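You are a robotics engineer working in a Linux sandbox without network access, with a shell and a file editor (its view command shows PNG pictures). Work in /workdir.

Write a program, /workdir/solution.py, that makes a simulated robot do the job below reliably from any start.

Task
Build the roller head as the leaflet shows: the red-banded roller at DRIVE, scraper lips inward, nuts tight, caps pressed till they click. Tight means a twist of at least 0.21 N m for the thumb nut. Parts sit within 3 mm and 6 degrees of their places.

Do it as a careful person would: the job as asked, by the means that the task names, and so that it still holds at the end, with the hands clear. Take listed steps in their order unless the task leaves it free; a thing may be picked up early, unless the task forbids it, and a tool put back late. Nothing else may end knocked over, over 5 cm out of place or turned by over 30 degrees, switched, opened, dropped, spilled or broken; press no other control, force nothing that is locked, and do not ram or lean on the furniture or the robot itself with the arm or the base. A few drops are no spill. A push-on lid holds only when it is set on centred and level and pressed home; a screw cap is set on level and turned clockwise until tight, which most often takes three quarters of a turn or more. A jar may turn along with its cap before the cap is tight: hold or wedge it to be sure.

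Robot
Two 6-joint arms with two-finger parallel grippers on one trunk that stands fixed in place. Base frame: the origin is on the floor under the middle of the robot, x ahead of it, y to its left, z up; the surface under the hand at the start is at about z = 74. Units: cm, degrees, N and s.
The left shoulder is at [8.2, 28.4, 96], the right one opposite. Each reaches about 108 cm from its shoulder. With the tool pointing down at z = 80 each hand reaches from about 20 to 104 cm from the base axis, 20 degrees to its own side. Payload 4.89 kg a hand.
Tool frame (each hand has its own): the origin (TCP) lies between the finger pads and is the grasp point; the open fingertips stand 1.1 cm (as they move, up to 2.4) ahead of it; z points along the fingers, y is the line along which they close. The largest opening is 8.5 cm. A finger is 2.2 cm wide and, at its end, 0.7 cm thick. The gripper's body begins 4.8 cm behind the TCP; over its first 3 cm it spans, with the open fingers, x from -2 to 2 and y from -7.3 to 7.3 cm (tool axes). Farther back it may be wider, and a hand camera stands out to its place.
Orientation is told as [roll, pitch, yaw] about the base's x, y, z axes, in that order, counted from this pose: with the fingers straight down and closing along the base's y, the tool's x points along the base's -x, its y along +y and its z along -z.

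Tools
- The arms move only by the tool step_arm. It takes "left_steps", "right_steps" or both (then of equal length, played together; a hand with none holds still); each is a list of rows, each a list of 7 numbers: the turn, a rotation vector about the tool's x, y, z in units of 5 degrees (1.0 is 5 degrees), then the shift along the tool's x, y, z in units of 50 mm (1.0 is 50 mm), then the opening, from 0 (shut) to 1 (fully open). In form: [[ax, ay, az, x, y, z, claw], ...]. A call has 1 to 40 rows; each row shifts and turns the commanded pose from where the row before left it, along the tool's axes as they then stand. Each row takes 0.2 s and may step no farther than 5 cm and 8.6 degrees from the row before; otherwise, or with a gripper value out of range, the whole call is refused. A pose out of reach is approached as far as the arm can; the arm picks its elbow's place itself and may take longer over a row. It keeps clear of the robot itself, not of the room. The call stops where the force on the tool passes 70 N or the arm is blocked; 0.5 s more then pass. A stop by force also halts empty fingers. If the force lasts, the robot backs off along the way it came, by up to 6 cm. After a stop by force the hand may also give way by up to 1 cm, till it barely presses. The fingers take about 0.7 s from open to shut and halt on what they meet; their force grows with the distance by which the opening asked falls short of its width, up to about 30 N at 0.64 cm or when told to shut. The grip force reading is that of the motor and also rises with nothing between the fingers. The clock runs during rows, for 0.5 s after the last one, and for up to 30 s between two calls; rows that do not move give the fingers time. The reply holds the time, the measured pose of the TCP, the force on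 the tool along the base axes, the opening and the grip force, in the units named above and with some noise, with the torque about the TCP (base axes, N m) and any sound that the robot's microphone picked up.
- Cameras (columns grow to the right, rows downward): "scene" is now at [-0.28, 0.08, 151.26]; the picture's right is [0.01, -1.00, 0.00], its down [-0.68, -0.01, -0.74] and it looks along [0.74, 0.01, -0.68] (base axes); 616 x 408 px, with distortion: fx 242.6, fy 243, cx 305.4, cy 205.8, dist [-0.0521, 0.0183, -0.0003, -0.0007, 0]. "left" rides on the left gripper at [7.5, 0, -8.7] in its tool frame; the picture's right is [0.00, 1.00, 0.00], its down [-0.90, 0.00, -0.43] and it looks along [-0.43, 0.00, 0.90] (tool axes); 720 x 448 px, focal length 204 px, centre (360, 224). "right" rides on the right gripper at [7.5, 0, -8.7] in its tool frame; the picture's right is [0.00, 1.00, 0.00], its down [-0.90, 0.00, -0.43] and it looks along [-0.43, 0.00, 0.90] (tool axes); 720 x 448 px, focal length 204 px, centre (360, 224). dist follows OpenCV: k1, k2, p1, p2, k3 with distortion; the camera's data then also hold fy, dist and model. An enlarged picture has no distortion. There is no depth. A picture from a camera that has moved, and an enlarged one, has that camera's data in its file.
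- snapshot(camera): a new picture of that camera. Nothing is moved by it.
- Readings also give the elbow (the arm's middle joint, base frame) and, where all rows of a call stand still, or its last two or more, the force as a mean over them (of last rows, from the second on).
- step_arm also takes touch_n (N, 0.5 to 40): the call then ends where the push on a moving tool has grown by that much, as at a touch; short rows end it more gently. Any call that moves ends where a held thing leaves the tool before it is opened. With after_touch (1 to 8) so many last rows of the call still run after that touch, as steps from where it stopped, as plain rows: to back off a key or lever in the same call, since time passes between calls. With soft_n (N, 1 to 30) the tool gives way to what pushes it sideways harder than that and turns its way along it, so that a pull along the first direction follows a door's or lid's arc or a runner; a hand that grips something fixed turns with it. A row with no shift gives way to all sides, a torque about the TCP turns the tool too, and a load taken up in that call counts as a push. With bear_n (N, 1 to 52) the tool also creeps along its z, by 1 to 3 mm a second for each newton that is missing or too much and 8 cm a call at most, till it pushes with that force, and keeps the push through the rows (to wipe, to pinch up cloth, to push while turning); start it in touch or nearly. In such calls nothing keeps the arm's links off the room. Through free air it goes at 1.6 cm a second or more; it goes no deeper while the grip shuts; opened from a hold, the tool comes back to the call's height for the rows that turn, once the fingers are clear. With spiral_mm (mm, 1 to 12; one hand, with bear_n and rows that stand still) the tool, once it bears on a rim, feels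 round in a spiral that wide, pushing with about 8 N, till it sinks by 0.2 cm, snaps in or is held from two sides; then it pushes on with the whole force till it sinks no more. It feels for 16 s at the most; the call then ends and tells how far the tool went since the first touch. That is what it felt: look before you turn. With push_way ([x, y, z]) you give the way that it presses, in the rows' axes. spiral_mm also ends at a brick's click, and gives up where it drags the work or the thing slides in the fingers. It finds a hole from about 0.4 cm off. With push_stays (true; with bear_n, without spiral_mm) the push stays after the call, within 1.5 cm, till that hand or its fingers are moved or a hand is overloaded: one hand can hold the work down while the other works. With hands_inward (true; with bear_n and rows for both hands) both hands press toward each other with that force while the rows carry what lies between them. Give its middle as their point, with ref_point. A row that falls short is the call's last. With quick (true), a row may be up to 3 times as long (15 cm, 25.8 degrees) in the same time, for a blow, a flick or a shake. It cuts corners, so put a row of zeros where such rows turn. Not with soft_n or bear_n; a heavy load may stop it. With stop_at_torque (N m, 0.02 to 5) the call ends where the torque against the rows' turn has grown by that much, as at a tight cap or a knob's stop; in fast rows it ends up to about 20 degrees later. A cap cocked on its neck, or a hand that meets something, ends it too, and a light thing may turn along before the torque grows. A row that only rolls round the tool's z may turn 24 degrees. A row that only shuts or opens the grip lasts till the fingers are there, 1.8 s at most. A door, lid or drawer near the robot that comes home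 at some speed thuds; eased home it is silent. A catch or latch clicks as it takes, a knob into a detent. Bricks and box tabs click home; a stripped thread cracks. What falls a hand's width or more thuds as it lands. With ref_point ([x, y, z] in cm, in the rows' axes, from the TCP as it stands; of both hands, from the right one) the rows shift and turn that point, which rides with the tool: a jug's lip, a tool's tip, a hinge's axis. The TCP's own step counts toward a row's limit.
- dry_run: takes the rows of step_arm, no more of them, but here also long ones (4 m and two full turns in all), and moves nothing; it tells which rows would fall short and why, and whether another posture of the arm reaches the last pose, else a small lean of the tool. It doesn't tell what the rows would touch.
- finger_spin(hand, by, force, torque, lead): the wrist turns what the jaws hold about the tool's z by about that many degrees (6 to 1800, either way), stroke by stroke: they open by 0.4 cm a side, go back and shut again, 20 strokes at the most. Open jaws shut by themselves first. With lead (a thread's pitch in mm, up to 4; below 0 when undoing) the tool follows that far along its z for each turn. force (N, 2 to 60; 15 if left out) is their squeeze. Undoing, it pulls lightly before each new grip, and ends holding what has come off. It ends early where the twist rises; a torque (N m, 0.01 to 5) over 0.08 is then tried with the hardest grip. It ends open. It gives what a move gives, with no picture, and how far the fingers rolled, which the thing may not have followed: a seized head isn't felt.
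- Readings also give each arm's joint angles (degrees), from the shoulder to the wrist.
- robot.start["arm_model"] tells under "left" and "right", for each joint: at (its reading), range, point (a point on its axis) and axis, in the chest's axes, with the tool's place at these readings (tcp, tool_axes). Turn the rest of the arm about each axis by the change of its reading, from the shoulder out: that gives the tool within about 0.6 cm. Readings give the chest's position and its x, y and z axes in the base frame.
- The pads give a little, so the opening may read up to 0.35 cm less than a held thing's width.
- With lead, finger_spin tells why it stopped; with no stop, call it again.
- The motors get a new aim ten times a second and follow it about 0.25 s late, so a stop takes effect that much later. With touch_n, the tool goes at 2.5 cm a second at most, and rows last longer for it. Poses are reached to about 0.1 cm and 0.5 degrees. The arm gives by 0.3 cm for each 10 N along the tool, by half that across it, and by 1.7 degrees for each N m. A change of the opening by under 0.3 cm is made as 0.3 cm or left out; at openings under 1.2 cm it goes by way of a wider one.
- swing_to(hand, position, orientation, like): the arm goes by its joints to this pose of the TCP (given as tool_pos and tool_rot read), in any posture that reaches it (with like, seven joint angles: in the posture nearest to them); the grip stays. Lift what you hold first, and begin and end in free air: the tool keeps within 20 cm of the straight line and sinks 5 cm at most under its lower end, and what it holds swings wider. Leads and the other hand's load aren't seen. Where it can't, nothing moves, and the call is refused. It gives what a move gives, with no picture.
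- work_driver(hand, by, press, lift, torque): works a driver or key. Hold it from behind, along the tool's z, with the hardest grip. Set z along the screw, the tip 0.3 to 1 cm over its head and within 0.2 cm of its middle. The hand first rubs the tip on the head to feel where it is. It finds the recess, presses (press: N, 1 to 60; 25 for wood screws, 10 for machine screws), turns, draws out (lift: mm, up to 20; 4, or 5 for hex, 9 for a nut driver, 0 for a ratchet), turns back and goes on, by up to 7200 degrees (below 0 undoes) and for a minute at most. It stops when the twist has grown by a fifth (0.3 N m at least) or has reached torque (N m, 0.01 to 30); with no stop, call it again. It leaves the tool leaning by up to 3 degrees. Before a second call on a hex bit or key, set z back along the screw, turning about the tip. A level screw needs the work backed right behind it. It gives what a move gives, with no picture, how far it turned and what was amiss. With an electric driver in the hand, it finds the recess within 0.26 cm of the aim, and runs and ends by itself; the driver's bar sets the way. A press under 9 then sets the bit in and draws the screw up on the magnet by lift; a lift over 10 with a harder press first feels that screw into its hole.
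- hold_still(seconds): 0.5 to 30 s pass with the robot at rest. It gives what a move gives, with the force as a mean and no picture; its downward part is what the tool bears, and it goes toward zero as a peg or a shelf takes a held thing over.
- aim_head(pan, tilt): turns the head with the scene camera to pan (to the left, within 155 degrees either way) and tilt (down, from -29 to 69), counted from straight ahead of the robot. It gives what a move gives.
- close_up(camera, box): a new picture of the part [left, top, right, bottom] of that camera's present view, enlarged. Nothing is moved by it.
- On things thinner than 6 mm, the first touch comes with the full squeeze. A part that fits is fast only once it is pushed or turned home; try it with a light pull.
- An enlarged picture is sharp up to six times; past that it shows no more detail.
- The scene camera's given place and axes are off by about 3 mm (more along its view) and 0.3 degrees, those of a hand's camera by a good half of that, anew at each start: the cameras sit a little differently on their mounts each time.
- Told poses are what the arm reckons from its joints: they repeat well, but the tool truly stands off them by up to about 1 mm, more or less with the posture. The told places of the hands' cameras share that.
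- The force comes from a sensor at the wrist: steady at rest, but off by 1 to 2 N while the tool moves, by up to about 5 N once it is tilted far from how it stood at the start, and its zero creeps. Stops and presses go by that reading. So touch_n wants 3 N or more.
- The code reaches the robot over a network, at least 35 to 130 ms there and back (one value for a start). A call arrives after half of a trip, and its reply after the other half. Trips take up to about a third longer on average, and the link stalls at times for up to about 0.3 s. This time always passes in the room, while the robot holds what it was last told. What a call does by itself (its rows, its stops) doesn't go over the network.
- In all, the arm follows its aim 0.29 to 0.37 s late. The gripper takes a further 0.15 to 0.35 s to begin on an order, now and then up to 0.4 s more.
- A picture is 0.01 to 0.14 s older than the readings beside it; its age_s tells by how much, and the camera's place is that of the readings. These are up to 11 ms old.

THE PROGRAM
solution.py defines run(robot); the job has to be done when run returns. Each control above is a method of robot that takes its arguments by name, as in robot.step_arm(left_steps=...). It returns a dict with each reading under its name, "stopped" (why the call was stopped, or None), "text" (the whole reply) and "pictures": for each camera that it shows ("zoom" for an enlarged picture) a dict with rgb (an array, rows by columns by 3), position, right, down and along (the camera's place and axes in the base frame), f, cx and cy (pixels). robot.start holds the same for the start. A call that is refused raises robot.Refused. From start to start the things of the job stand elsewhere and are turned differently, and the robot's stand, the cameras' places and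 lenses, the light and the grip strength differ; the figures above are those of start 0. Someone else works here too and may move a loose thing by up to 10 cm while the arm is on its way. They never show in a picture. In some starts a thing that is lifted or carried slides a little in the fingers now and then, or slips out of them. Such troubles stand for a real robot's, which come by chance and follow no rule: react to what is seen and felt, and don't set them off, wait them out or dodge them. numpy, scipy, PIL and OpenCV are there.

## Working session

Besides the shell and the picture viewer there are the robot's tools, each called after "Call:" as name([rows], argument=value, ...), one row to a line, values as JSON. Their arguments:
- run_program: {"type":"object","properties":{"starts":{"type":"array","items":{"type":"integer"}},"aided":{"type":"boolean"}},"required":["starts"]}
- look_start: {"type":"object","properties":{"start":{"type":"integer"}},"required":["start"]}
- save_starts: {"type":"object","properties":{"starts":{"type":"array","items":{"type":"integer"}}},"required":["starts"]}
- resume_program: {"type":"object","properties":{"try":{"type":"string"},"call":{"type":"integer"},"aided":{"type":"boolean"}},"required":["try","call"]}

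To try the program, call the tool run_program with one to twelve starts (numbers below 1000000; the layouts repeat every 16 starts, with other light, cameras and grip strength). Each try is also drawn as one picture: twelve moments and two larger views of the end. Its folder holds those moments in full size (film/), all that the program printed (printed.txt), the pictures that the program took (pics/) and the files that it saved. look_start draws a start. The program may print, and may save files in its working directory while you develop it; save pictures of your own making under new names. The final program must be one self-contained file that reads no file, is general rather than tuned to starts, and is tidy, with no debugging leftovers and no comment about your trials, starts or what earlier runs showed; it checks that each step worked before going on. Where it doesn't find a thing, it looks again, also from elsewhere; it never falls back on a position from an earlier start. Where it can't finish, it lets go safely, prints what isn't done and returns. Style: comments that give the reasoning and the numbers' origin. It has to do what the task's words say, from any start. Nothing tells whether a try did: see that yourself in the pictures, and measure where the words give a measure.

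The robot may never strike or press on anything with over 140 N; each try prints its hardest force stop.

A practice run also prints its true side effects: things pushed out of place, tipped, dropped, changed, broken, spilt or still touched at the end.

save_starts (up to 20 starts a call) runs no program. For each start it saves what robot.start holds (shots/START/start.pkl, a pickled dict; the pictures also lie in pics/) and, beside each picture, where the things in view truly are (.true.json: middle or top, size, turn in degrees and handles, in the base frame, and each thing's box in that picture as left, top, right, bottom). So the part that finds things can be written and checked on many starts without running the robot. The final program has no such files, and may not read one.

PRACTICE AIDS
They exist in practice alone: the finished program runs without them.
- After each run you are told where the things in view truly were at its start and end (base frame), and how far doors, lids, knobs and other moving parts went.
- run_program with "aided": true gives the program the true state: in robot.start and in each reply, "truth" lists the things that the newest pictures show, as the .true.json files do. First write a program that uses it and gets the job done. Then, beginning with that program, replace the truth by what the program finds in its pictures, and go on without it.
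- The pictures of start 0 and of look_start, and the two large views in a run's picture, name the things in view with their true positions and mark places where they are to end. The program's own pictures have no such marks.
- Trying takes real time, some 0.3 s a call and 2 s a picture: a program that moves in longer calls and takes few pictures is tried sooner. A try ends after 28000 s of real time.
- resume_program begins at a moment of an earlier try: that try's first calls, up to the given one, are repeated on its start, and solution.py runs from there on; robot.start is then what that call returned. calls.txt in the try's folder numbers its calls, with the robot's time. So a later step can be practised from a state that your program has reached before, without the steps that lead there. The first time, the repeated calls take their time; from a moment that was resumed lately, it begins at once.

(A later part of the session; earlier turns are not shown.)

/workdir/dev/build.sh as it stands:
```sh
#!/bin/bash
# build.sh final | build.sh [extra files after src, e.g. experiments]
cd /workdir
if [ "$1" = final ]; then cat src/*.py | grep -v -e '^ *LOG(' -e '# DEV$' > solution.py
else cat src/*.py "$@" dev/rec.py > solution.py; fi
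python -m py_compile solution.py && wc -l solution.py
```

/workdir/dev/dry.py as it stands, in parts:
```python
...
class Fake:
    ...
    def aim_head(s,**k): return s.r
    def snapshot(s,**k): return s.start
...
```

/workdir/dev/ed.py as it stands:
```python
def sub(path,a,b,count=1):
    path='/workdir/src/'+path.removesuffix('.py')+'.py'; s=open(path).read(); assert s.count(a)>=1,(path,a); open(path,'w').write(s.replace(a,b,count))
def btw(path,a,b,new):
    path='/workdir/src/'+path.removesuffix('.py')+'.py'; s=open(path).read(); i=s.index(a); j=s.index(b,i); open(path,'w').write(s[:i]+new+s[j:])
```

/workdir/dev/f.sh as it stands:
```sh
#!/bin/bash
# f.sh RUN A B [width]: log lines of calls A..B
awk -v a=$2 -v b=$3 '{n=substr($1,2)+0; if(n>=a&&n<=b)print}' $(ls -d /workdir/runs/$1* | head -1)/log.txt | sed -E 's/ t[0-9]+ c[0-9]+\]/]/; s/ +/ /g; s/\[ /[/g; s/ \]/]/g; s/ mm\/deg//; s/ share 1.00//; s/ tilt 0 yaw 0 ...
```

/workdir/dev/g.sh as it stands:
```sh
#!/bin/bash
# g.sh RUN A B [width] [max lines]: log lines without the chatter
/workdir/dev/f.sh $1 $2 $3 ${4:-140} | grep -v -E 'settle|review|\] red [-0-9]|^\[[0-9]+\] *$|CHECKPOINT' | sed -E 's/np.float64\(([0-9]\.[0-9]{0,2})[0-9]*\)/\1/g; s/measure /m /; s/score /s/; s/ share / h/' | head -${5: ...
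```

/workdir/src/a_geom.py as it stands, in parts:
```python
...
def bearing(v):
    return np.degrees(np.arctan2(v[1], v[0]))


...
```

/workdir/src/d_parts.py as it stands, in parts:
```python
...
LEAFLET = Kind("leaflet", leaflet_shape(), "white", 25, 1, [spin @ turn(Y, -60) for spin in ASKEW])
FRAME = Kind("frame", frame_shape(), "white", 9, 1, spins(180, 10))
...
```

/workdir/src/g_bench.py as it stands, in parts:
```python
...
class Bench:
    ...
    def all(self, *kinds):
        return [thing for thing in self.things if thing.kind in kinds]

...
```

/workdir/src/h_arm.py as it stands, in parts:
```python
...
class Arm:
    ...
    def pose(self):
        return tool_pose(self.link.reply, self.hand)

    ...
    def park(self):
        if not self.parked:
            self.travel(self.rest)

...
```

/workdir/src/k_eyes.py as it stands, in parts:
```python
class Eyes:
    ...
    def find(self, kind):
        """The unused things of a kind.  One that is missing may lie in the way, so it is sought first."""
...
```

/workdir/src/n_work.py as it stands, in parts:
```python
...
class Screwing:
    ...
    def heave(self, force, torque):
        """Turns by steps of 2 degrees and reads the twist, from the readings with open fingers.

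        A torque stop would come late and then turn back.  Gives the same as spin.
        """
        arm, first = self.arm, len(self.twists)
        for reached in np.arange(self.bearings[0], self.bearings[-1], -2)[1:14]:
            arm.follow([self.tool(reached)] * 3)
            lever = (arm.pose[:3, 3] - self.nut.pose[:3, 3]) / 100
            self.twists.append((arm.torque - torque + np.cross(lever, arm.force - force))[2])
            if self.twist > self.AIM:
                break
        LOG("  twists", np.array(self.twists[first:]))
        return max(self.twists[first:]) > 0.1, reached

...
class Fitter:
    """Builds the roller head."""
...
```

```bash
cd /workdir && cat src/l_plan.py
```

```text
# ---------------------------------------------------------------------------
# Choosing a grasp that works at both ends of a move
#
# Costs only rank what is possible.  One unit is about as bad as leaning the tool by
# 30 degrees, or as passing something at 1 mm.
# ---------------------------------------------------------------------------

SPARE = 0.55  # how far each finger stands off a part before it shuts and after it opens
TOUCH = 0.07  # a gap under this may be a touch, as the tool stands off its told pose by so much


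class Hold:
    """The tool's pose in a part's axes, with the width that it grips.

    The fingers come and go along the tool's z, and are clear of the part standoff cm back.
    """

    def __init__(self, kind, pose, width, cost=0.0):
        self.pose, self.width, self.cost = pose, width, cost
        self.opening = round(width + 2 * SPARE, 1)
        body = apply(inverse(pose), kind.skin)
        nearest = body[abs(body[:, 0]) < PAD + 1.5, 2].min()
        self.standoff = np.clip(fingertip(width) - nearest + 1.5, 3.5, 9.0)

    def resembles(self, other):
        return self.width == other.width and self.pose[:3, 2] @ other.pose[:3, 2] > 0.97


def holds_on(kind, width, band, spots, facings=(np.eye(4),), cost=0.0, beside=(0,)):
    """Holds on two sides of a part, width apart, that it offers in a band of heights.

    The closing line runs near one of the spots, and the tool leans about it, which is how
    an arm gains reach.  beside tells where the pads are touched, left and right of a spot.
    """
    holds, tip, height = [], fingertip(width), band[1] - band[0]
    contacts = np.array([[(x, y, z) for z in np.linspace(*band, 41)]
                         for x in beside for y in (width / 2, -width / 2)])
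    aside, depth = np.array(list(itertools.product(
        (0, 0.4, -0.4, 0.75, -0.75), (*np.arange(-0.3, 0.75, 0.1), 1.0, 1.4, 2.0)))).T
    slides = np.array([shift(x, 0, z - tip) for x, z in zip(aside, depth)])
    tips = np.array([(x, y, tip, 0) for x in (-PAD, PAD) for y in (-width / 2, width / 2)])
    shut, spread = hand_balls(round(width + 0.4, 1)), hand_balls(round(width + 2 * SPARE, 1))
    swept = np.concatenate([shut] + [spread - [0, 0, back, 0] for back in (1.5, 3, 5, 7)])
    either_end = kind.same[:, 2, 2].min() < 0
    leans = range(-90, 91, 10) if either_end else range(-180, 180, 10)
    for spot, facing, lean in itertools.product(spots, facings, leans):
        upright = shift(*spot[:2], 0) @ turn(Z, bearing(facing[:3, 0]))
        base = shift(spot) @ facing @ turn(Y, lean) @ DOWN
        x, _, z = np.moveaxis(apply(inverse(base) @ upright, contacts) - slides[:, None, None, :3, 3], -1, 0)
        # A line of contact that runs along the tips' edge has to lie well behind it, or it rolls out.
        edge = tip - 0.03 - 0.3 * ramp(abs(np.sin(np.radians(lean))), 0.6, 1) * (kind is not PLATE)
        # How much of the shortest line of contact is on the pads; more than their width is no gain.
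        on_pads = (abs(x) < PAD - 0.1) & (z < edge) & (z > tip - 3.6)
        covered = on_pads.mean(2).min(1) * height / min(height, 2 * PAD)
        costs = cost + 8 * np.maximum(0.85 - covered, 0) ** 2
        costs += 0.6 * abs(aside) + 0.3 * np.maximum(0.7 - depth, 0)
        # A dearer hold is worth keeping only if its tips stay farther from some floor.
        poses, shallowest = base @ slides, np.full(3, np.inf)
        forward = np.sign((inverse(upright) @ base)[:3, 2].round(3))
        reaches = (carried(inverse(upright) @ poses, tips)[..., :3] * forward).max(1)
        for index in np.argsort(costs):
            if covered[index] > 0.27 and (reaches[index] < shallowest - TOUCH).any():
                balls = carried(poses[index, None], swept)[0]
                gaps = kind.shape.distance(balls[:, :3]) - balls[:, 3]
                if (gaps > np.where(balls[:, 3] > 0, 0.4, 0.1)).all():  # only the pads may come close
                    holds.append(Hold(kind, poses[index], width, costs[index]))
                    shallowest = np.minimum(shallowest, reaches[index])
    return holds


@functools.lru_cache(maxsize=None)
def holds_of(kind):
    """All holds of a kind, but for those that its symmetry gives.  The sizes are the shapes'."""
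    if kind in ROLLERS:  # by the shaft or by the barrel
        return (holds_on(kind, 1.2, (BARREL_TOP, SQUARE_FOOT), [11.6 * Z])
                + holds_on(kind, 5.0, (1.7, 10.5), [z * Z for z in (6.5, 8.0, 9.3)], cost=1.0))
    if kind is SCRAPER:  # by its flanks, or across the lip
        return (holds_on(kind, 2.0, (0, 9.6), [z * Z for z in (6.0, 8.2)], spins(360, 180))
                + holds_on(kind, 3.76, (0, 9.6), [(0.88, 0, 8.6)], [turn(Z, 90), turn(Z, -90)], 3.0))
    if kind is PLATE:  # a skew grip bites on two opposite edges; it serves only to gain reach
        spots = [(x, 0, 0.5) for x in (0, 2.6, -2.6, 7.3, -7.3)]
        return [hold for skew in (0, 8, -8, 12, -12, 15, -15)
                for hold in holds_on(kind, 5.4, (0, 1.0), spots, [turn(X, skew)], abs(skew) / 2, (-0.3, 0.3))]
    if kind is GEAR:  # best with each pad on two teeth, so that it cannot rock
        astride = [turn(Z, TOOTH / 2) @ spin for spin in spins(90, TOOTH)]
        return (holds_on(kind, 5.75, (0, 1.0), [0.5 * Z], astride, beside=(-0.55, 0.55))
                + holds_on(kind, 5.8, (0, 1.0), [0.5 * Z], spins(90, TOOTH), 3.0))
    if kind is SPROCKET:  # by its hub, or by its teeth when the hub is underneath
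        return (holds_on(kind, 2.4, (0.4, 1.35), [0.9 * Z], spins(90, 15))
                + holds_on(kind, 4.35, (0, 0.4), [0.2 * Z], spins(90, 30), 6.0))
    if kind is BUSH:
        return holds_on(kind, 2.6, (1.0, 1.8), [1.4 * Z])
    if kind is NUT:
        return holds_on(kind, 2.8, (0.5, 1.5), [1.0 * Z])
    return holds_on(kind, 1.8, (0, 1.2), [0.6 * Z])


def crowding(gaps):
    """What it costs to pass so near some things (the first axis); infinite at a touch."""
    return np.where(gaps > TOUCH, (0.25 / (np.maximum(gaps, 0) + 0.15)) ** 2, np.inf).sum(0)


def backed(tools, backs):
    """Tool poses drawn back along their own z."""
    tools = tools.copy()
    tools[..., :3, 3] -= np.asarray(backs)[..., None] * tools[..., :3, 2]
    return tools


def lifted(tools, rises):
    tools = tools.copy()
    tools[..., 2, 3] += rises
    return tools


class Berth:
    """One end of a move: an arm at a part's pose, which the part leaves or joins from rise cm above.

    There is a row for each hold, and a column for each of the part's symmetries and each height
    from which it may be let drop if the fingers lack room.  twists are turns about the upright
    that must stay possible there.  strain is what the posture costs.  The neighbours take far
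    longer to reckon with: bounds counts in only the fingertips, and best() the whole arm.
    """

    STEEPEST = 62  # the tool's lean from upright at which the wrist nears the table

    def __init__(self, arm, thing, holds, pose, rise, drops=(0,), twists=(), grace=0.0):
        self.arm, self.thing, self.holds = arm, thing, holds
        self.pose, self.rise, self.grace = pose, rise, grace
        kind = thing.kind
        self.drops = np.repeat(drops, len(kind.same))
        self.twists = [turn_about(pose[:3, 3], Z, twist) for twist in twists]
        likes = np.tile(pose @ kind.same, (len(drops), 1, 1))
        self.tools = lifted(likes @ np.array([hold.pose for hold in holds])[:, None], self.drops)
        lean = np.degrees(np.arccos(np.clip(-self.tools[..., 2, 2], -1, 1)))
        index = np.nonzero(lean < self.STEEPEST)
        tools, drops = self.tools[index], self.drops[index[1]]
        backs = np.array([hold.standoff for hold in holds])[index[0]]
        joints = arm.linkage.joints([tools, backed(tools, backs), lifted(tools, rise - drops),
                                     *(twist @ tools for twist in self.twists)])
        # Near a limit there would be no room left to correct the aim.
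        elbow, yaw, roll = joints[..., 2], abs(joints[..., 4] - 90), abs(joints[..., 5])
        costs = 3 * (ramp(elbow, 42, 14) ** 2 + 2 * ramp(elbow, 17, 14)
                     + ramp(yaw, 45, 68) ** 2 + ramp(roll, 140, 171) ** 2).max(0)
        costs += (lean[index] / 30) ** 2 + roll[0] / 600 + (drops > 0) * (3 + drops)
        # Weight beside the grip pries a part round between the pads, and a roller is heavy.
        lever = np.linalg.norm((backed(tools, -1.5)[:, :3, 3] - apply(pose, kind.middle))[:, :2], axis=1)
        costs += (lever / 3) ** 2 + 25 * ramp(lever, 3.5, 5) * (kind in ROLLERS)
        self.strain = np.full(self.tools.shape[:2], np.inf)
        self.strain[index] = np.where(arm.linkage.usable(joints).all(0), costs, np.inf)

    def bounds(self):
        bounds, widths = self.strain.copy(), np.array([round(hold.width, 1) for hold in self.holds])
        for width in np.unique(widths):
            index = np.isfinite(bounds) & (widths == width)[:, None]
            tips = hand_balls(width)[hand_balls(width)[:, 2] == fingertip(width)]
            if index.any():
                gaps = self.arm.bench.gaps(carried(self.tools[index], tips), [self.thing])
                bounds[index] += crowding(gaps + self.grace)
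        return bounds

    def best(self, index, limit=np.inf):
        """The least cost under limit with which a hold can be used here, and the column for it."""
        hold, best, order = self.holds[index], (np.inf, None), np.argsort(self.bounds[index])
        for some in (order[:2], order[2:7], order[7:]):
            some = some[self.bounds[index, some] < min(limit, best[0])]
            if not len(some):
                break
            tools = self.tools[index, some]
            empty = [backed(tools, back) for back in np.linspace(0, hold.standoff, 4)]
            empty += [twist @ tools for twist in self.twists]
            laden = [lifted(tools, share * (self.rise - self.drops[some])) for share in (0, 0.5, 1)]
            openings = [hold.opening] * len(empty) + [round(hold.width, 1)] * len(laden)
            gaps = self.arm.gaps(np.concatenate(empty + laden), np.repeat(openings, len(some)), [self.thing])
            gaps = gaps.reshape(len(gaps), len(openings), -1).min(1)
            costs = self.strain[index, some] + crowding(gaps + self.grace)
            if costs.min() < best[0]:
                best = costs.min(), some[costs.argmin()]
        return best


class Move:
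    """The cheapest hold with which one arm takes a part from one berth to another."""

    def __init__(self, start, end, extra=0.0, seat=None):
        self.start, self.end, self.seat = start, end, seat
        self.arm, self.thing = start.arm, start.thing
        # A hold like one that has failed is dearer, so that the next attempt is a different one.
        self.costs = extra + np.array([hold.cost + 2 * sum(map(hold.resembles, self.thing.failed))
                                       for hold in start.holds])
        self.least = (self.costs + start.strain.min(1) + end.strain.min(1)).min()
        self.cost, self.hold, self.pick = np.inf, None, None

    def solve(self, limit=np.inf):
        """Tries the holds in the order of their bounds, till none can cost less than limit."""
        if self.least >= limit:
            return self.cost
        starts = self.start.bounds.min(1)
        bounds = self.costs + starts + self.end.bounds.min(1)
        for index in np.argsort(bounds):
            limit = min(limit, self.cost - 0.1)
            if bounds[index] >= limit:
                break
            there, _ = self.end.best(index, limit - self.costs[index] - starts[index])
            if there < limit:
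                here, column = self.start.best(index, limit - self.costs[index] - there)
                if self.costs[index] + there + here < self.cost:
                    self.cost, self.hold = self.costs[index] + there + here, self.start.holds[index]
                    self.pick = self.start.tools[index, column]
        return self.cost


def cheapest(moves, limit=np.inf):
    best = None
    for move in sorted(moves, key=lambda move: move.least):
        if move.solve(limit) < limit:
            best, limit = move, move.cost
    return best


class Planner:
    """Finds the next move that brings a part to its seat, or nearer to being put there."""

    LIFT = 3.0  # frees a part from the mats' rings and pegs, which stand 2 cm high
    DETOUR = 6.0  # the cost of setting a part down on the way and taking it anew

    def __init__(self, bench, arms):
        self.bench, self.arms = bench, arms

    # ----- moves -----

    def berths(self, thing, pose, rise=LIFT, drops=(0,), twists=()):
        return [Berth(arm, thing, holds_of(thing.kind), pose, rise, drops, twists) for arm in self.arms]

    def pickups(self, thing):
        """The berths where a part lies.  It has to go up farther if a shaft or stud passes through it."""
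        bench, rise = self.bench, self.LIFT
        tips = [apply(bench.frame.pose, [x, 0, STUD_TOP]) for x in (POST, -POST)]
        tips += [apply(roller.pose, roller.kind.height * Z) for roller in bench.all(*ROLLERS) if roller.built]
        for tip in tips:
            if thing.gaps(points_as_balls(tip - np.arange(0, 12, 0.3)[:, None] * Z)[None])[0] < 0:
                rise = max(rise, tip[2] - thing.hull()[:, 2].min() + Seat.HOVER)
        return self.berths(thing, thing.pose, rise)

    def free_places(self, thing, rest):
        """Poses on level ground well clear of all else: near each arm, and between them."""
        bench, kind = self.bench, thing.kind
        pose = rest @ shift(-kind.middle)
        hull = apply(pose, kind.hull)
        ends, spots = np.array([hull.min(0) - 1, hull.max(0) + 1]), []
        verge = 2 if kind is PLATE else 5  # what can roll or topple stays farther from the table's edge
        for spot in itertools.product(np.arange(62, 96, 2.5), np.arange(-50, 51, 2.5), [0]):  # in easy reach
            floors = [bench.floor(BUSH, end) for end in ends + spot]  # a bush rests on no rails
            if floors[0] == floors[1] and min(map(bench.inside, ends + spot)) > verge:
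                spots.append(spot + floors[0] * Z)
        spots = np.array(spots)
        # From 3 cm over the footprint nothing is nearer than the floor, if the place is free.
        footprint = np.unique(np.round(apply(pose, kind.skin) * [1, 1, 0]), axis=0)
        balls = np.pad(spots[:, None] + footprint + 3 * Z, ((0, 0), (0, 0), (0, 1)))
        spots = spots[bench.gaps(balls, [thing]).min(0) > 2.6]
        if not len(spots):
            return []
        poses = np.array([shift(spot - hull[:, 2].min() * Z) @ pose for spot in spots])
        left, right = (np.linalg.norm(poses[:, :3, 3] - arm.linkage.base, axis=1) for arm in self.arms)
        measures = np.maximum(left, right), left + 0.5 * right, right + 0.5 * left, left, right
        return poses[sorted({far.argmin() for far in measures})]

    @staticmethod
    def drops(kind):
        """From how high a part may be let go onto level ground."""
        return 0, 1.0 if kind is PLATE else 0.4

    @staticmethod
    def wobble(kind):
        """The cost of standing a part up; a roller would balance on a foot 1 cm wide."""
        return 6.0 * (kind in ROLLERS)

    def next_move(self, things, seats):
        """The best move for one of these parts: straight to a seat, or to a place on the way."""
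        # Parts near the frame go first: they get harder to reach as it is built up.
        apart = np.array([np.linalg.norm(thing.middle - self.bench.frame.middle) / 5 for thing in things])
        extra = dict(zip(things, np.minimum(apart - apart.min(), 4)))
        starts = {thing: self.pickups(thing) for thing in things}
        ends = {(thing, seat): self.berths(thing, seat.pose(), seat.rise, seat.drops, seat.twists)
                for thing in things for seat in seats}
        best = cheapest([Move(*pair, extra[thing], seat)
                         for thing, seat in ends for pair in zip(starts[thing], ends[thing, seat])])
        limit = (best.cost if best else 80) - self.DETOUR
        for thing in things if limit > 4 else ():  # two moves hardly ever cost less than 4
            goals = [end for seat in seats for end in ends[thing, seat]]
            detour, cost = self.detour(thing, starts[thing], goals, limit - extra[thing])
            if detour:
                best, limit = detour, cost + extra[thing]
        return best

    def detour(self, thing, starts, ends, limit):
        """The first leg of the cheapest way by a free place, and the cost of the whole way."""
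        kind, best, ways = thing.kind, None, []
        rests = spins({PLATE: 180, SCRAPER: 360}.get(kind, 30), 30)
        if thing.tilt > 45:  # it may have to be laid down once more, pointing another way
            # By its sizes, a wheel that is let go on its rim at under 77 degrees falls over, hub up.
            side = turn(Y, 68 if kind in (GEAR, SPROCKET) else 90) @ turn(Z, 90)
            rests += [spin @ side for spin in spins(360, 45)]
        for rest in rests:
            upright = rest[2, 2] > 0.5
            # A stop that leads to no seat may still bring the part nearer to upright.
            blind = 30 + 10 * (not upright) if thing.tilt > (45 if upright else 135) else np.inf
            for pose in self.free_places(thing, rest):
                stops = self.berths(thing, pose, drops=self.drops(kind))
                there = [Move(*pair, upright * self.wobble(kind)) for pair in zip(starts, stops)]
                onward = [Move(*pair) for pair in zip(itertools.cycle(self.berths(thing, pose)), ends)]
                least = min(move.least for move in there) + min(blind, *(move.least for move in onward))
                ways.append((least, blind, there, onward))
        for least, blind, there, onward in sorted(ways, key=lambda way: way[0]):
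            first = least < limit - 1 and cheapest(there, limit)
            if first:
                second = cheapest(onward, limit - first.cost)
                cost = first.cost + (second.cost if second else blind)
                if cost < limit:
                    best, limit = first, cost
        return best, limit

    def clearing(self, thing):
        """The move that lays a part on a free place, the same side up."""
        starts, drops = self.pickups(thing), self.drops(thing.kind)
        rest = min(thing.kind.rests, key=lambda rest: angle_between(rest[2, :3], thing.pose[2, :3]))
        places = [pose for spin in spins(360, 45) for pose in self.free_places(thing, spin @ rest)]
        return cheapest([Move(*pair) for pose in places
                         for pair in zip(starts, self.berths(thing, pose, drops=drops))])

    def unblocking(self, things):
        """For parts that are hemmed in, a move that takes one of them away, or else a neighbour."""
        skin = points_as_balls(np.concatenate([apply(thing.pose, thing.kind.skin) for thing in things]))
        gaps = {other: other.gaps(skin[None])[0] for other in self.bench.things if other.loose}
        moves = (self.clearing(other) for other in sorted(gaps, key=gaps.get) if gaps[other] < 2.5)
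        return next(filter(None, moves), None)

    # ----- with the part in the fingers -----

    def landing(self, arm, places, seat=None, drops=None):
        """Among (pose, cost) pairs, the best pose for the load as it is held, and its drop onto it."""
        thing, best = arm.load, (np.inf, None, None)
        terms = (seat.rise, seat.drops, seat.twists) if seat else (self.LIFT, drops or self.drops(thing.kind))
        for pose, extra in places:
            # The grace keeps a tight plan from failing on the 1 mm by which a grasp differs from it.
            berth = Berth(arm, thing, [arm.hold], pose, *terms, grace=0.15)
            cost, column = berth.best(0, best[0] - extra)
            if cost + extra < best[0]:
                drop = berth.drops[column]
                best = cost + extra, shift(-drop * Z) @ berth.tools[0, column] @ arm.grasp, drop
        if best[1] is None:
            raise Trouble(f"the {thing.kind.name} sits badly in the fingers")
        return best[1:]

    @staticmethod
    def hover(arm, pose):
        """The tool's pose that holds the load so, or within 3 degrees of it at the end of the reach."""
        across, tool = np.cross(pose[:3, 3] - arm.linkage.base, Z), pose @ inverse(arm.grasp)
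        tools = np.array([turn_about(pose[:3, 3], across, lean) @ tool for lean in range(4)])
        return tools[arm.reaches(tools).argmax()]

    def refuges(self, arm):
        """Where a load can be got rid of: whence it came, upright or lying elsewhere, or just anyhow."""
        thing = arm.load
        rests = [(spin @ rest, cost) for spin in spins(360, 45)
                 for rest, cost in ((np.eye(4), 2 + self.wobble(thing.kind)), (turn(Y, 90) @ turn(Z, 90), 6))]
        rests += [(placed(spin @ DOWN @ arm.grasp, 0), 30) for spin in spins(360, 90)]
        places = [(pose, cost) for rest, cost in rests for pose in self.free_places(thing, rest)]
        return [(arm.origin, 0)] + places

    # ----- pressing, sliding and screwing -----

    def pressings(self, point, opening, rise, without=()):
        """(cost, arm, tool pose) for each way to put the lowest edge of the fingertips on a point."""
        ways = []
        for arm, lean, aside in itertools.product(self.arms, range(0, 61, 5), range(-150, 181, 30)):
            facing = turn(Z, bearing(point - arm.linkage.base) + aside) @ turn(Y, -lean) @ DOWN
            tool = shift(point) @ facing @ shift(-PAD * (lean > 0), 0, -fingertip(opening))
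            way = np.array([shift(height * Z) @ tool for height in (0, rise)])
            if arm.reaches(way).all():
                cost = lean / 10 + abs(aside) / 90 + 1.5 * arm.parked
                ways.append((cost + crowding(arm.gaps(way, opening, without).min(1)), arm, tool))
        return sorted((way for way in ways if way[0] < np.inf), key=lambda way: way[0])

    def outlets(self, thing):
        """(merit, direction) for each way that a part can slide 5 cm; room and nearness count."""
        bench, skin = self.bench, points_as_balls(apply(thing.pose, thing.kind.skin))
        skin = skin[skin[:, 2] > skin[:, 2].min() + 0.3]  # the rest is as near to its floor wherever it goes
        others = [thing, *(mat for mat in bench.all(*MATS) if bench.lies_on(mat, thing.middle))]
        sides = thing.pose[:3, :3].T * np.ptp(thing.kind.hull, axis=0)[:, None]
        lengthwise = max(sides, key=lambda side: np.hypot(*side[:2]))
        for way in apply(turn(Z, bearing(lengthwise)), circle(12)):
            path = np.array([shift(far * way) for far in range(6)])
            rooms = bench.gaps(carried(path, skin), others)[1:].min(0, initial=AMPLE)
            merit = rooms.mean() + rooms[-1] / 2 - 0.5 * way @ unit(thing.middle * [1, 1, 0])
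            for place, tried in thing.slid:  # what has left it where it was is not done again
                merit -= 3 * ramp(way @ tried, 0.5, 1) * (np.linalg.norm(place - thing.middle) < 1.5)
            on_table = bench.inside(thing.middle + 5 * way) > thing.kind.radius + 2
            if on_table and rooms.min() >= min(0, rooms[0] - 0.1):
                yield merit, way

    def sliding(self, thing):
        """How shut fingers slide a part into the open: the arm, the tool's pose, stroke and run-up.

        They push it from behind, or else they bear on its top and need no run-up.
        """
        hull, radius, tops, options = thing.hull(), thing.kind.radius, [], []
        for offset in np.r_[[0 * Z], 0.5 * radius * circle(6)]:
            column = thing.middle + offset + np.arange(radius, -radius, -0.05)[:, None] * Z
            inside = column[thing.gaps(points_as_balls(column)[:, None]) < 0]
            if len(inside):
                tops += [(cost / 10 + 1 + 0.3 * np.linalg.norm(offset), arm, tool, 0.0)
                         for cost, arm, tool in self.pressings(inside[0], 0.0, 1.5, [thing])[:4]]
        for merit, way in self.outlets(thing):
            behind = thing.middle + way * (((hull - thing.middle) @ way).min() - 2 * PAD)
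            behind[2] = hull[:, 2].min() + 0.3
            # A round part slips off fingers that do not face the way they go.
            pushes = [(cost / 10 + 2 * abs(tool[:3, 1] @ way), arm, tool, 2 * PAD)
                      for cost, arm, tool in self.pressings(behind, 0.0, np.ptp(hull[:, 2]) + 1.5)]
            for cost, arm, tool, run_up in sorted(tops + pushes, key=lambda option: option[0])[:12]:
                path = np.array([shift(far * way) @ tool for far in np.arange(0, 5.1 + run_up, 0.5)])
                free = arm.reaches(path) & (arm.gaps(path, 0.0, [thing]).min(0) > TOUCH)
                far = 0.5 * (np.append(free, False).argmin() - 1)
                if far > run_up + 1:
                    options.append((merit - cost + (far - run_up) / 2, (arm, tool, far * way, run_up)))
        if not options:
            raise Trouble(f"no way to get at the {thing.kind.name}")
        return max(options, key=lambda option: option[0])[1]

    def stroke(self, nut, seat):
        """The arm and hold that turn a nut farthest at a time, and the bearings that they pass."""
        bearings, best = np.arange(360, -360, -8), (-np.inf, None)
        for arm, hold in itertools.product(self.arms, holds_of(NUT)):
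            lean = angle_between(hold.pose[:3, 2], -Z)
            merit = -3 * lean - 100 * hold.cost - 20 * arm.parked  # in degrees of stroke, of 240 at most
            if lean > 45 or merit + 240 < best[0]:
                continue
            tools = shift(seat.pose()[:3, 3]) @ np.array(spins(-360, -8)) @ hold.pose
            high = lifted(tools, seat.depth)
            joints = arm.linkage.joints([tools, high, backed(high, hold.standoff)])
            free = (arm.linkage.usable(joints) & (joints[..., 2] > 22)).all(0)
            if free.any():
                free[free] = arm.gaps(tools[free], hold.opening, [nut]).min(0) > 0.25
            for is_free, run in itertools.groupby(zip(np.tile(free, 2), bearings), key=lambda pair: pair[0]):
                run = [angle for _, angle in run][:31]
                if is_free and len(run) > 4 and merit + run[0] - run[-1] > best[0]:
                    best = merit + run[0] - run[-1], (arm, hold, np.array(run))
        if best[1] is None:
            raise Trouble("no room to turn the nut")
        return best[1]
```

```bash
cd /workdir && cat > /tmp/e1.py <<'E'
exec(open('/workdir/dev/ed.py').read())
sub('n_work','''        for reached in np.arange(self.bearings[0], self.bearings[-1], -2)[1:14]:
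''','''        # Slipping pads have most purchase as they leave one of the nut's 12 flats; 40 degrees pass one.
        for reached in np.arange(self.bearings[0], self.bearings[-1], -2)[1:21]:
''')
E
python /tmp/e1.py; dev/g.sh 027_start222 250 345 150 50; dev/g.sh 027_start218 150 215 150 30
```

```text
[252] m bush s0.80 h0.71 [0.57 -0.24 -0.84 -0.16 -0.39 -0.]
[252] seat bush at the DRIVE end [0.57 -0.24 -0.84] True
[253] MOVE bush left None 10.8 lean 40
[257] m bush s0.82 [0.52 0.01 -0.42 0.06 -0.39 -0.]
[262] at [0.31 0.44 0.13 0.01 0.1 -0.19]
[263] gripped 2.56 2.6 [2.12 2.55 -0.07] 45.1
[265] m bush s0.81 h0.84 [-0.05 0.4 0.28 -0.14 0.08 -0.]
[267] TROUBLE the bush slipped out of the fingers 
[276] frame frame [82.29 -0.67 75.59] tilt 0 yaw -178 s0.72 colour 0.80 worth 112.8 [0.58 -0.19 0.11]
[279] m frame s0.68 [0.41 -0.02 -0.09 -0.01 -0.01 0.02]
[280] PLAN bush left None 11.8 lean 40
[283] MOVE bush left None 11.6 lean 40
[287] m bush s0.89 [-0.08 0.19 -0.57 0.06 -0.1 -0.]
[291] at [0.13 -0.35 0.39 0.06 0.07 -0.2]
[292] gripped 2.53 2.6 [-2.58 0.76 3.47] 44.5
[294] m bush s0.88 h0.89 [0.14 -0.42 -0.23 0.05 0.01 -0.]
[296] m bush s0.84 h0.89 [0.26 0.01 -0.02 -0. 0.01 -0.19]
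[300] put down 0.4 [0.54 -0.17 0.03 0.06 -0.18 0.17] [2.22 2.53 -0.67]
[303] PLAN bush left None 16.6 lean 33
[307] MOVE bush left None 16.8 lean 33
[311] m bush s0.72 [0.29 0.13 0.27 -0. 0.01 -0.42]
[316] at [0.31 -0.24 -0.75 -0.16 -0.21 -0.05]
[317] gripped 2.56 2.6 [0.57 -2.46 0.2] 45.0
[319] m bush s0.71 h0.82 [0.25 -0.47 -0.1 0. 0.05 0.15]
[321] TROUBLE the bush slipped out of the fingers 
[330] frame frame [82.31 -0.67 75.59] tilt 0 yaw -178 s0.73 colour 0.80 worth 112.4 [0.55 -0.19 0.1]
[333] m frame s0.71 [-0.39 -0.32 0.22 0.01 0.02 0.13]
[334] PLAN bush left bush at the IDLE end 5.7 lean 26
[337] MOVE bush left bush at the IDLE end 6.9 lean 26
[341] m bush s0.74 [0.01 0.09 0.37 0.34 -0.47 -0.33]
[150] MOVE scraper left scraper at the IDLE end 5.6 lean 40
[154] m scraper s0.93 [-0.03 0.03 0.67 -0.07 0.02 -0.06]
[158] at [-0.13 0.04 0.58 0.12 0.15 -0.01]
[159] gripped 1.99 2.0 [-2.08 0.32 1.84] 33.0
[161] m scraper s0.84 [0.13 -0.39 0.06 -0.12 -0.06 0.]
[163] TROUBLE the scraper slipped out of the fingers 
[173] frame frame [84.52 -4.7 75.35] tilt 0 yaw 45 s0.69 colour 0.75 worth 146.0 [0.04 -0.04 -0.08]
[176] m frame s0.65 [-0.58 -0.23 0.1 0.01 -0.02 -0.06]
[177] MOVE scraper left scraper at the IDLE end 6.6 lean 30
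[181] m scraper s0.94 [-0.09 0.27 0.25 -0.14 -0.02 -0.11]
[187] at [0.79 0.41 0.17 0.16 -0.21 -0.06]
[188] gripped 1.99 2.0 [-1.12 -0.07 0.86] 33.1
[190] m scraper s0.93 h0.64 [0.42 -0.25 0.06 0.06 0.41 -0.42]
[190] TROUBLE the scraper sits badly in the fingers 
[193] m scraper s0.94 h0.64 [0.09 0.08 -0. 0.04 -0.11 0.02]
[197] put down 0.0 [0.91 0.11 0.1 0.09 -0.06 0.1] [-1.22 -0.26 3.79]
[209] frame frame [84.51 -4.7 75.36] tilt 0 yaw 45 s0.69 colour 0.74 worth 147.4 [0.09 -0.02 -0.08]
[212] m frame s0.63 [0.16 0.06 0.1 0.03 0. -0.03]
[213] PLAN scraper left scraper at the IDLE end 8.5 lean 30
```

```bash
cd /workdir; ls pics | head; ls runs | head -50 | paste -sd' '
```

```text
020_start1 020_start10 020_start11 020_start15 020_start4 020_start6 020_start8 020_start9 021_start69 021_start70 021_start72 021_start73 021_start75 021_start77 021_start78 021_start79 022_start80 022_start82 022_start83 022_start86 022_start87 022_start88 022_start89 022_start92 023_start102 023_start103 023_start104 023_start107 023_start108 023_start96 023_start98 023_start99 024_start103 025_start0 025_start14 025_start6 026_start208 026_start209 026_start210 026_start211 026_start212 026_start213 026_start214 026_start215 027_start216 027_start217 027_start218 027_start219 027_start220 027_start221
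```

View /workdir/runs/027_start219/film.png

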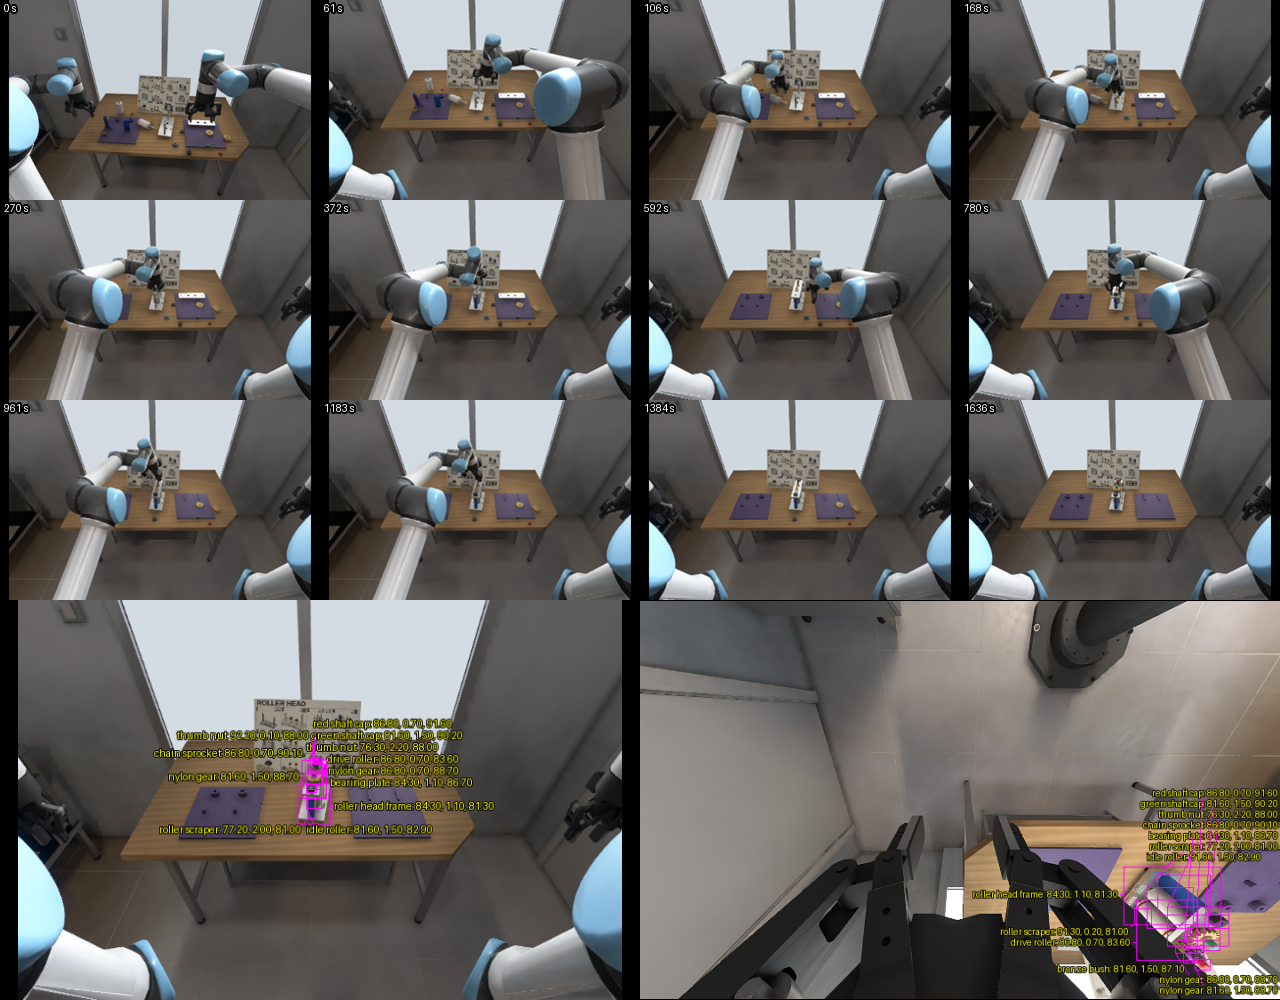

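```bash
cd /workdir && cat > /tmp/leaf.py <<'E'


def run(robot):
    F = Fitter(robot)
    for arm in F.arms: pass
    F.eyes.find(FRAME)
    for arm in F.arms: arm.park()
    leaf, = F.bench.all(LEAFLET)
    r = robot.snapshot(camera="scene")
    p = r["pictures"]["scene"]
    d = leaf.pose[:3, 3] + [0, 0, 5] - np.array(p["position"])
    robot.aim_head(pan=float(bearing(d)), tilt=float(np.degrees(np.arctan2(-d[2], np.hypot(*d[:2])))))
    z = robot.close_up(camera="scene", box=[308 - 55, 204 - 37, 308 + 55, 204 + 37])
    cv2.imwrite("leaf.png", z["pictures"]["zoom"]["rgb"][..., ::-1])
E
dev/build.sh /tmp/leaf.py
```

```text
2952 solution.py
```

Call:
run_program(starts=[300,305,310], aided=true)

```text
start 300: the program ran to its end; ended at 21 s after 15 calls; force stops 0; side effects: none; picture: runs/028_start300/film.png
truly, at the start (base frame, cm): roller head frame middle [84.5, 7.9, 81.3], turned -158.0 degrees; bronze bush middle [72.7, 21.0, 74.9], turned -154.0 degrees; bronze bush middle [69.7, 28.8, 74.9], turned 69.0 degrees; bronze bush middle [78.6, 57.8, 74.9], turned 67.0 degrees; idle roller middle [101.5, 43.8, 81.5], turned 81.0 degrees; roller scraper middle [90.3, 56.4, 75.9], turned -13.0 degrees; nylon gear middle [101.4, -22.7, 75.1], turned -96.0 degrees; drive roller middle [94.8, 28.6, 83.0], turned -26.0 degrees; roller scraper middle [87.7, 39.8, 79.6], turned -4.0 degrees; nylon gear middle [81.4, -22.8, 75.5], turned 115.0 degrees; bearing plate middle [93.7, -19.5, 76.3], turned -90.0 degrees; chain sprocket middle [83.7, -12.5, 75.5], turned 34.0 degrees; thumb nut middle [69.7, -1.1, 74.8], turned 49.0 degrees; green shaft cap middle [70.4, -24.4, 74.7], turned -46.0 degrees; thumb nut middle [71.4, -19.8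, 75.1], turned 161.0 degrees; red shaft cap middle [73.4, -30.3, 75.5], turned 25.0 degrees
truly, at the end (base frame, cm): roller head frame middle [84.5, 7.9, 81.3], turned -158.0 degrees; bronze bush middle [72.7, 21.0, 74.9], turned -154.0 degrees; bronze bush middle [96.2, 56.1, 74.9], turned -113.0 degrees; bronze bush middle [69.7, 28.8, 74.9], turned 69.0 degrees; bronze bush middle [78.6, 57.8, 74.9], turned 67.0 degrees; idle roller middle [101.5, 43.8, 81.5], turned 81.0 degrees; roller scraper middle [90.3, 56.4, 75.9], turned -13.0 degrees; nylon gear middle [101.4, -22.7, 75.1], turned -96.0 degrees; drive roller middle [94.8, 28.6, 83.0], turned -26.0 degrees; roller scraper middle [87.7, 39.8, 79.6], turned -4.0 degrees; nylon gear middle [81.4, -22.8, 75.5], turned 115.0 degrees; bearing plate middle [93.7, -19.5, 76.3], turned -90.0 degrees; chain sprocket middle [83.7, -12.5, 75.5], turned 34.0 degrees; thumb nut middle [69.7, -1.1, 74.8], turned 49.0 degrees; green shaft cap middle [70.4, -24.4, 74.7], turned -46.0 degrees; thumb nut middle [71.4, -19.8, 75.1], turned 161.0 degrees

start 305: the program ran to its end; ended at 21 s after 15 calls; force stops 0; side effects: none; picture: runs/028_start305/film.png
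truly, at the start (base frame, cm): roller head frame middle [77.1, -2.5, 81.3], turned -168.0 degrees; bronze bush middle [68.7, 46.4, 74.9], turned 46.0 degrees; bronze bush middle [88.2, 44.3, 74.9], turned 21.0 degrees; bronze bush middle [85.1, 49.7, 74.9], turned -127.0 degrees; bronze bush middle [83.8, 18.6, 75.7], turned -75.0 degrees; idle roller middle [92.6, 45.1, 76.7], turned -14.0 degrees; roller scraper middle [78.6, 34.9, 79.6], turned 79.0 degrees; nylon gear middle [102.5, -34.0, 74.7], turned 97.0 degrees; drive roller middle [98.7, 27.7, 82.2], turned 30.0 degrees; roller scraper middle [80.0, 22.6, 79.6], turned -92.0 degrees; nylon gear middle [78.7, -30.0, 75.5], turned -90.0 degrees; bearing plate middle [88.7, -29.5, 76.3], turned -90.0 degrees; chain sprocket middle [64.4, -39.7, 74.7], turned -51.0 degrees; thumb nut middle [75.1, -12.7, 74.8], turned 138.0 degrees; green shaft cap middle [71.9, -29.3, 75.5], turned -45.0 degrees; thumb nut middle [65.8, -28.3, 74.8], turned 56.0 degrees
truly, at the end (base frame, cm): roller head frame middle [77.1, -2.5, 81.3], turned -168.0 degrees; bronze bush middle [68.7, 46.4, 74.9], turned 46.0 degrees; bronze bush middle [88.2, 44.3, 74.9], turned 21.0 degrees; bronze bush middle [85.1, 49.7, 74.9], turned -127.0 degrees; bronze bush middle [83.8, 18.6, 75.7], turned -75.0 degrees; idle roller middle [92.6, 45.1, 76.7], turned -14.0 degrees; roller scraper middle [78.6, 34.9, 79.6], turned 79.0 degrees; nylon gear middle [102.5, -34.0, 74.7], turned 97.0 degrees; drive roller middle [98.7, 27.7, 82.2], turned 30.0 degrees; roller scraper middle [80.0, 22.6, 79.6], turned -92.0 degrees; nylon gear middle [78.7, -30.0, 75.5], turned -90.0 degrees; bearing plate middle [88.7, -29.5, 76.3], turned -90.0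 degrees; chain sprocket middle [64.4, -39.7, 74.7], turned -51.0 degrees; thumb nut middle [75.1, -12.7, 74.8], turned 138.0 degrees; green shaft cap middle [71.9, -29.3, 75.5], turned -45.0 degrees; thumb nut middle [65.8, -28.3, 74.8], turned 56.0 degrees

start 310: the program ran to its end; ended at 20 s after 15 calls; force stops 0; side effects: none; picture: runs/028_start310/film.png
truly, at the start (base frame, cm): roller head frame middle [90.1, -8.2, 81.3], turned -59.0 degrees; bronze bush middle [98.0, 38.4, 74.9], turned 14.0 degrees; bronze bush middle [110.3, 30.4, 74.9], turned -48.0 degrees; bronze bush middle [69.1, 12.1, 74.9], turned 22.0 degrees; bronze bush middle [70.5, 19.9, 74.9], turned 93.0 degrees; idle roller middle [94.2, 29.0, 82.5], turned -90.0 degrees; roller scraper middle [82.6, 36.4, 79.6], turned 59.0 degrees; nylon gear middle [74.9, 2.9, 74.7], turned -130.0 degrees; drive roller middle [103.6, 25.8, 82.2], turned -93.0 degrees; roller scraper middle [84.2, 18.6, 79.6], turned -90.0 degrees; nylon gear middle [84.7, -31.5, 75.5], turned 33.0 degrees; bearing plate middle [93.7, -34.5, 76.3], turned -90.0 degrees; chain sprocket middle [86.7, -49.7, 74.7], turned 90.0 degrees; thumb nut middle [74.7, -8.7, 74.8], turned 98.0 degrees; green shaft cap middle [76.3, -37.2, 75.5], turned -169.0 degrees; thumb nut middle [76.9, -28.1, 75.6], turned -48.0 degrees
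truly, at the end (base frame, cm): roller head frame middle [90.1, -8.2, 81.3], turned -59.0 degrees; bronze bush middle [98.0, 38.4, 74.9], turned 14.0 degrees; bronze bush middle [69.1, 12.1, 74.9], turned 22.0 degrees; bronze bush middle [70.5, 19.9, 74.9], turned 93.0 degrees; idle roller middle [94.2, 29.0, 82.5], turned -90.0 degrees; roller scraper middle [82.6, 36.4, 79.6], turned 59.0 degrees; nylon gear middle [74.9, 2.9, 74.7], turned -130.0 degrees; drive roller middle [103.6, 25.8, 82.2], turned -93.0 degrees; roller scraper middle [84.2, 18.6, 79.6], turned -90.0 degrees; nylon gear middle [84.7, -31.5, 75.5], turned 33.0 degrees; bearing plate middle [93.7, -34.5, 76.3], turned -90.0 degrees; chain sprocket middle [86.7, -49.7, 74.7], turned 90.0 degrees; thumb nut middle [74.7, -8.7, 74.8], turned 98.0 degrees; green shaft cap middle [76.3, -37.2, 75.5], turned -169.0 degrees; thumb nut middle [76.9, -28.1, 75.6], turned -48.0 degrees; red shaft cap middle [69.1, -44.8, 74.7], turned -155.0 degrees
```

```bash
cd /workdir && dev/build.sh final && python - <<'E'
import cv2,glob,numpy as np
ims=[cv2.imread(f) for f in sorted(glob.glob('runs/028*/leaf.png'))]
print([i.shape for i in ims])
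ims=[cv2.resize(i,None,fx=1.3,fy=1.3,interpolation=cv2.INTER_CUBIC) for i in ims]
cv2.imwrite('dev/a.png',np.vstack(ims))
E
```

```text
2856 solution.py
[(411, 616, 3), (411, 616, 3), (411, 616, 3)]
```

View /workdir/dev/a.png

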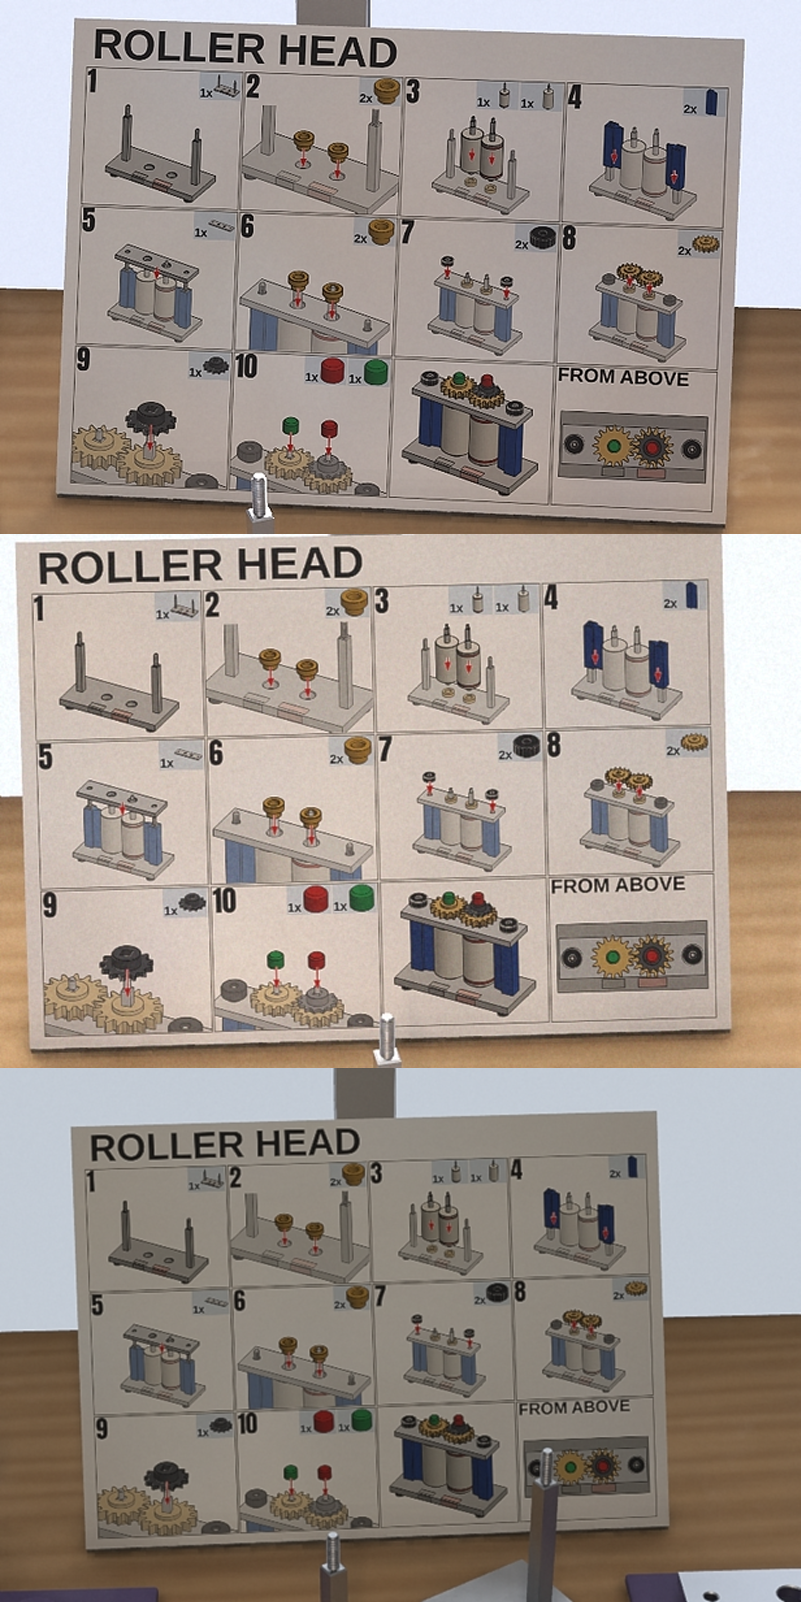

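```bash
cd /workdir && ls runs/027_start216 && ls runs/027_start216/film | head -20 | paste -sd' ' && du -sh runs/027_start216/* | paste -sd' ' && rm -rf runs/020* runs/022* runs/024* && dev/build.sh
```

```text
calls.txt
ck
film
film.png
log.txt
pics
printed.txt
rec.pkl
solution.py
00_0s.png 01_48s.png 02_95s.png 03_149s.png 04_241s.png 05_343s.png 06_534s.png 07_732s.png 08_908s.png 09_1069s.png 10_1320s.png 11_1537s.png
20K	runs/027_start216/calls.txt 100M	runs/027_start216/ck 2.4M	runs/027_start216/film 1.3M	runs/027_start216/film.png 52K	runs/027_start216/log.txt 70M	runs/027_start216/pics 4.0K	runs/027_start216/printed.txt 20M	runs/027_start216/rec.pkl 148K	runs/027_start216/solution.py
2938 solution.py
```

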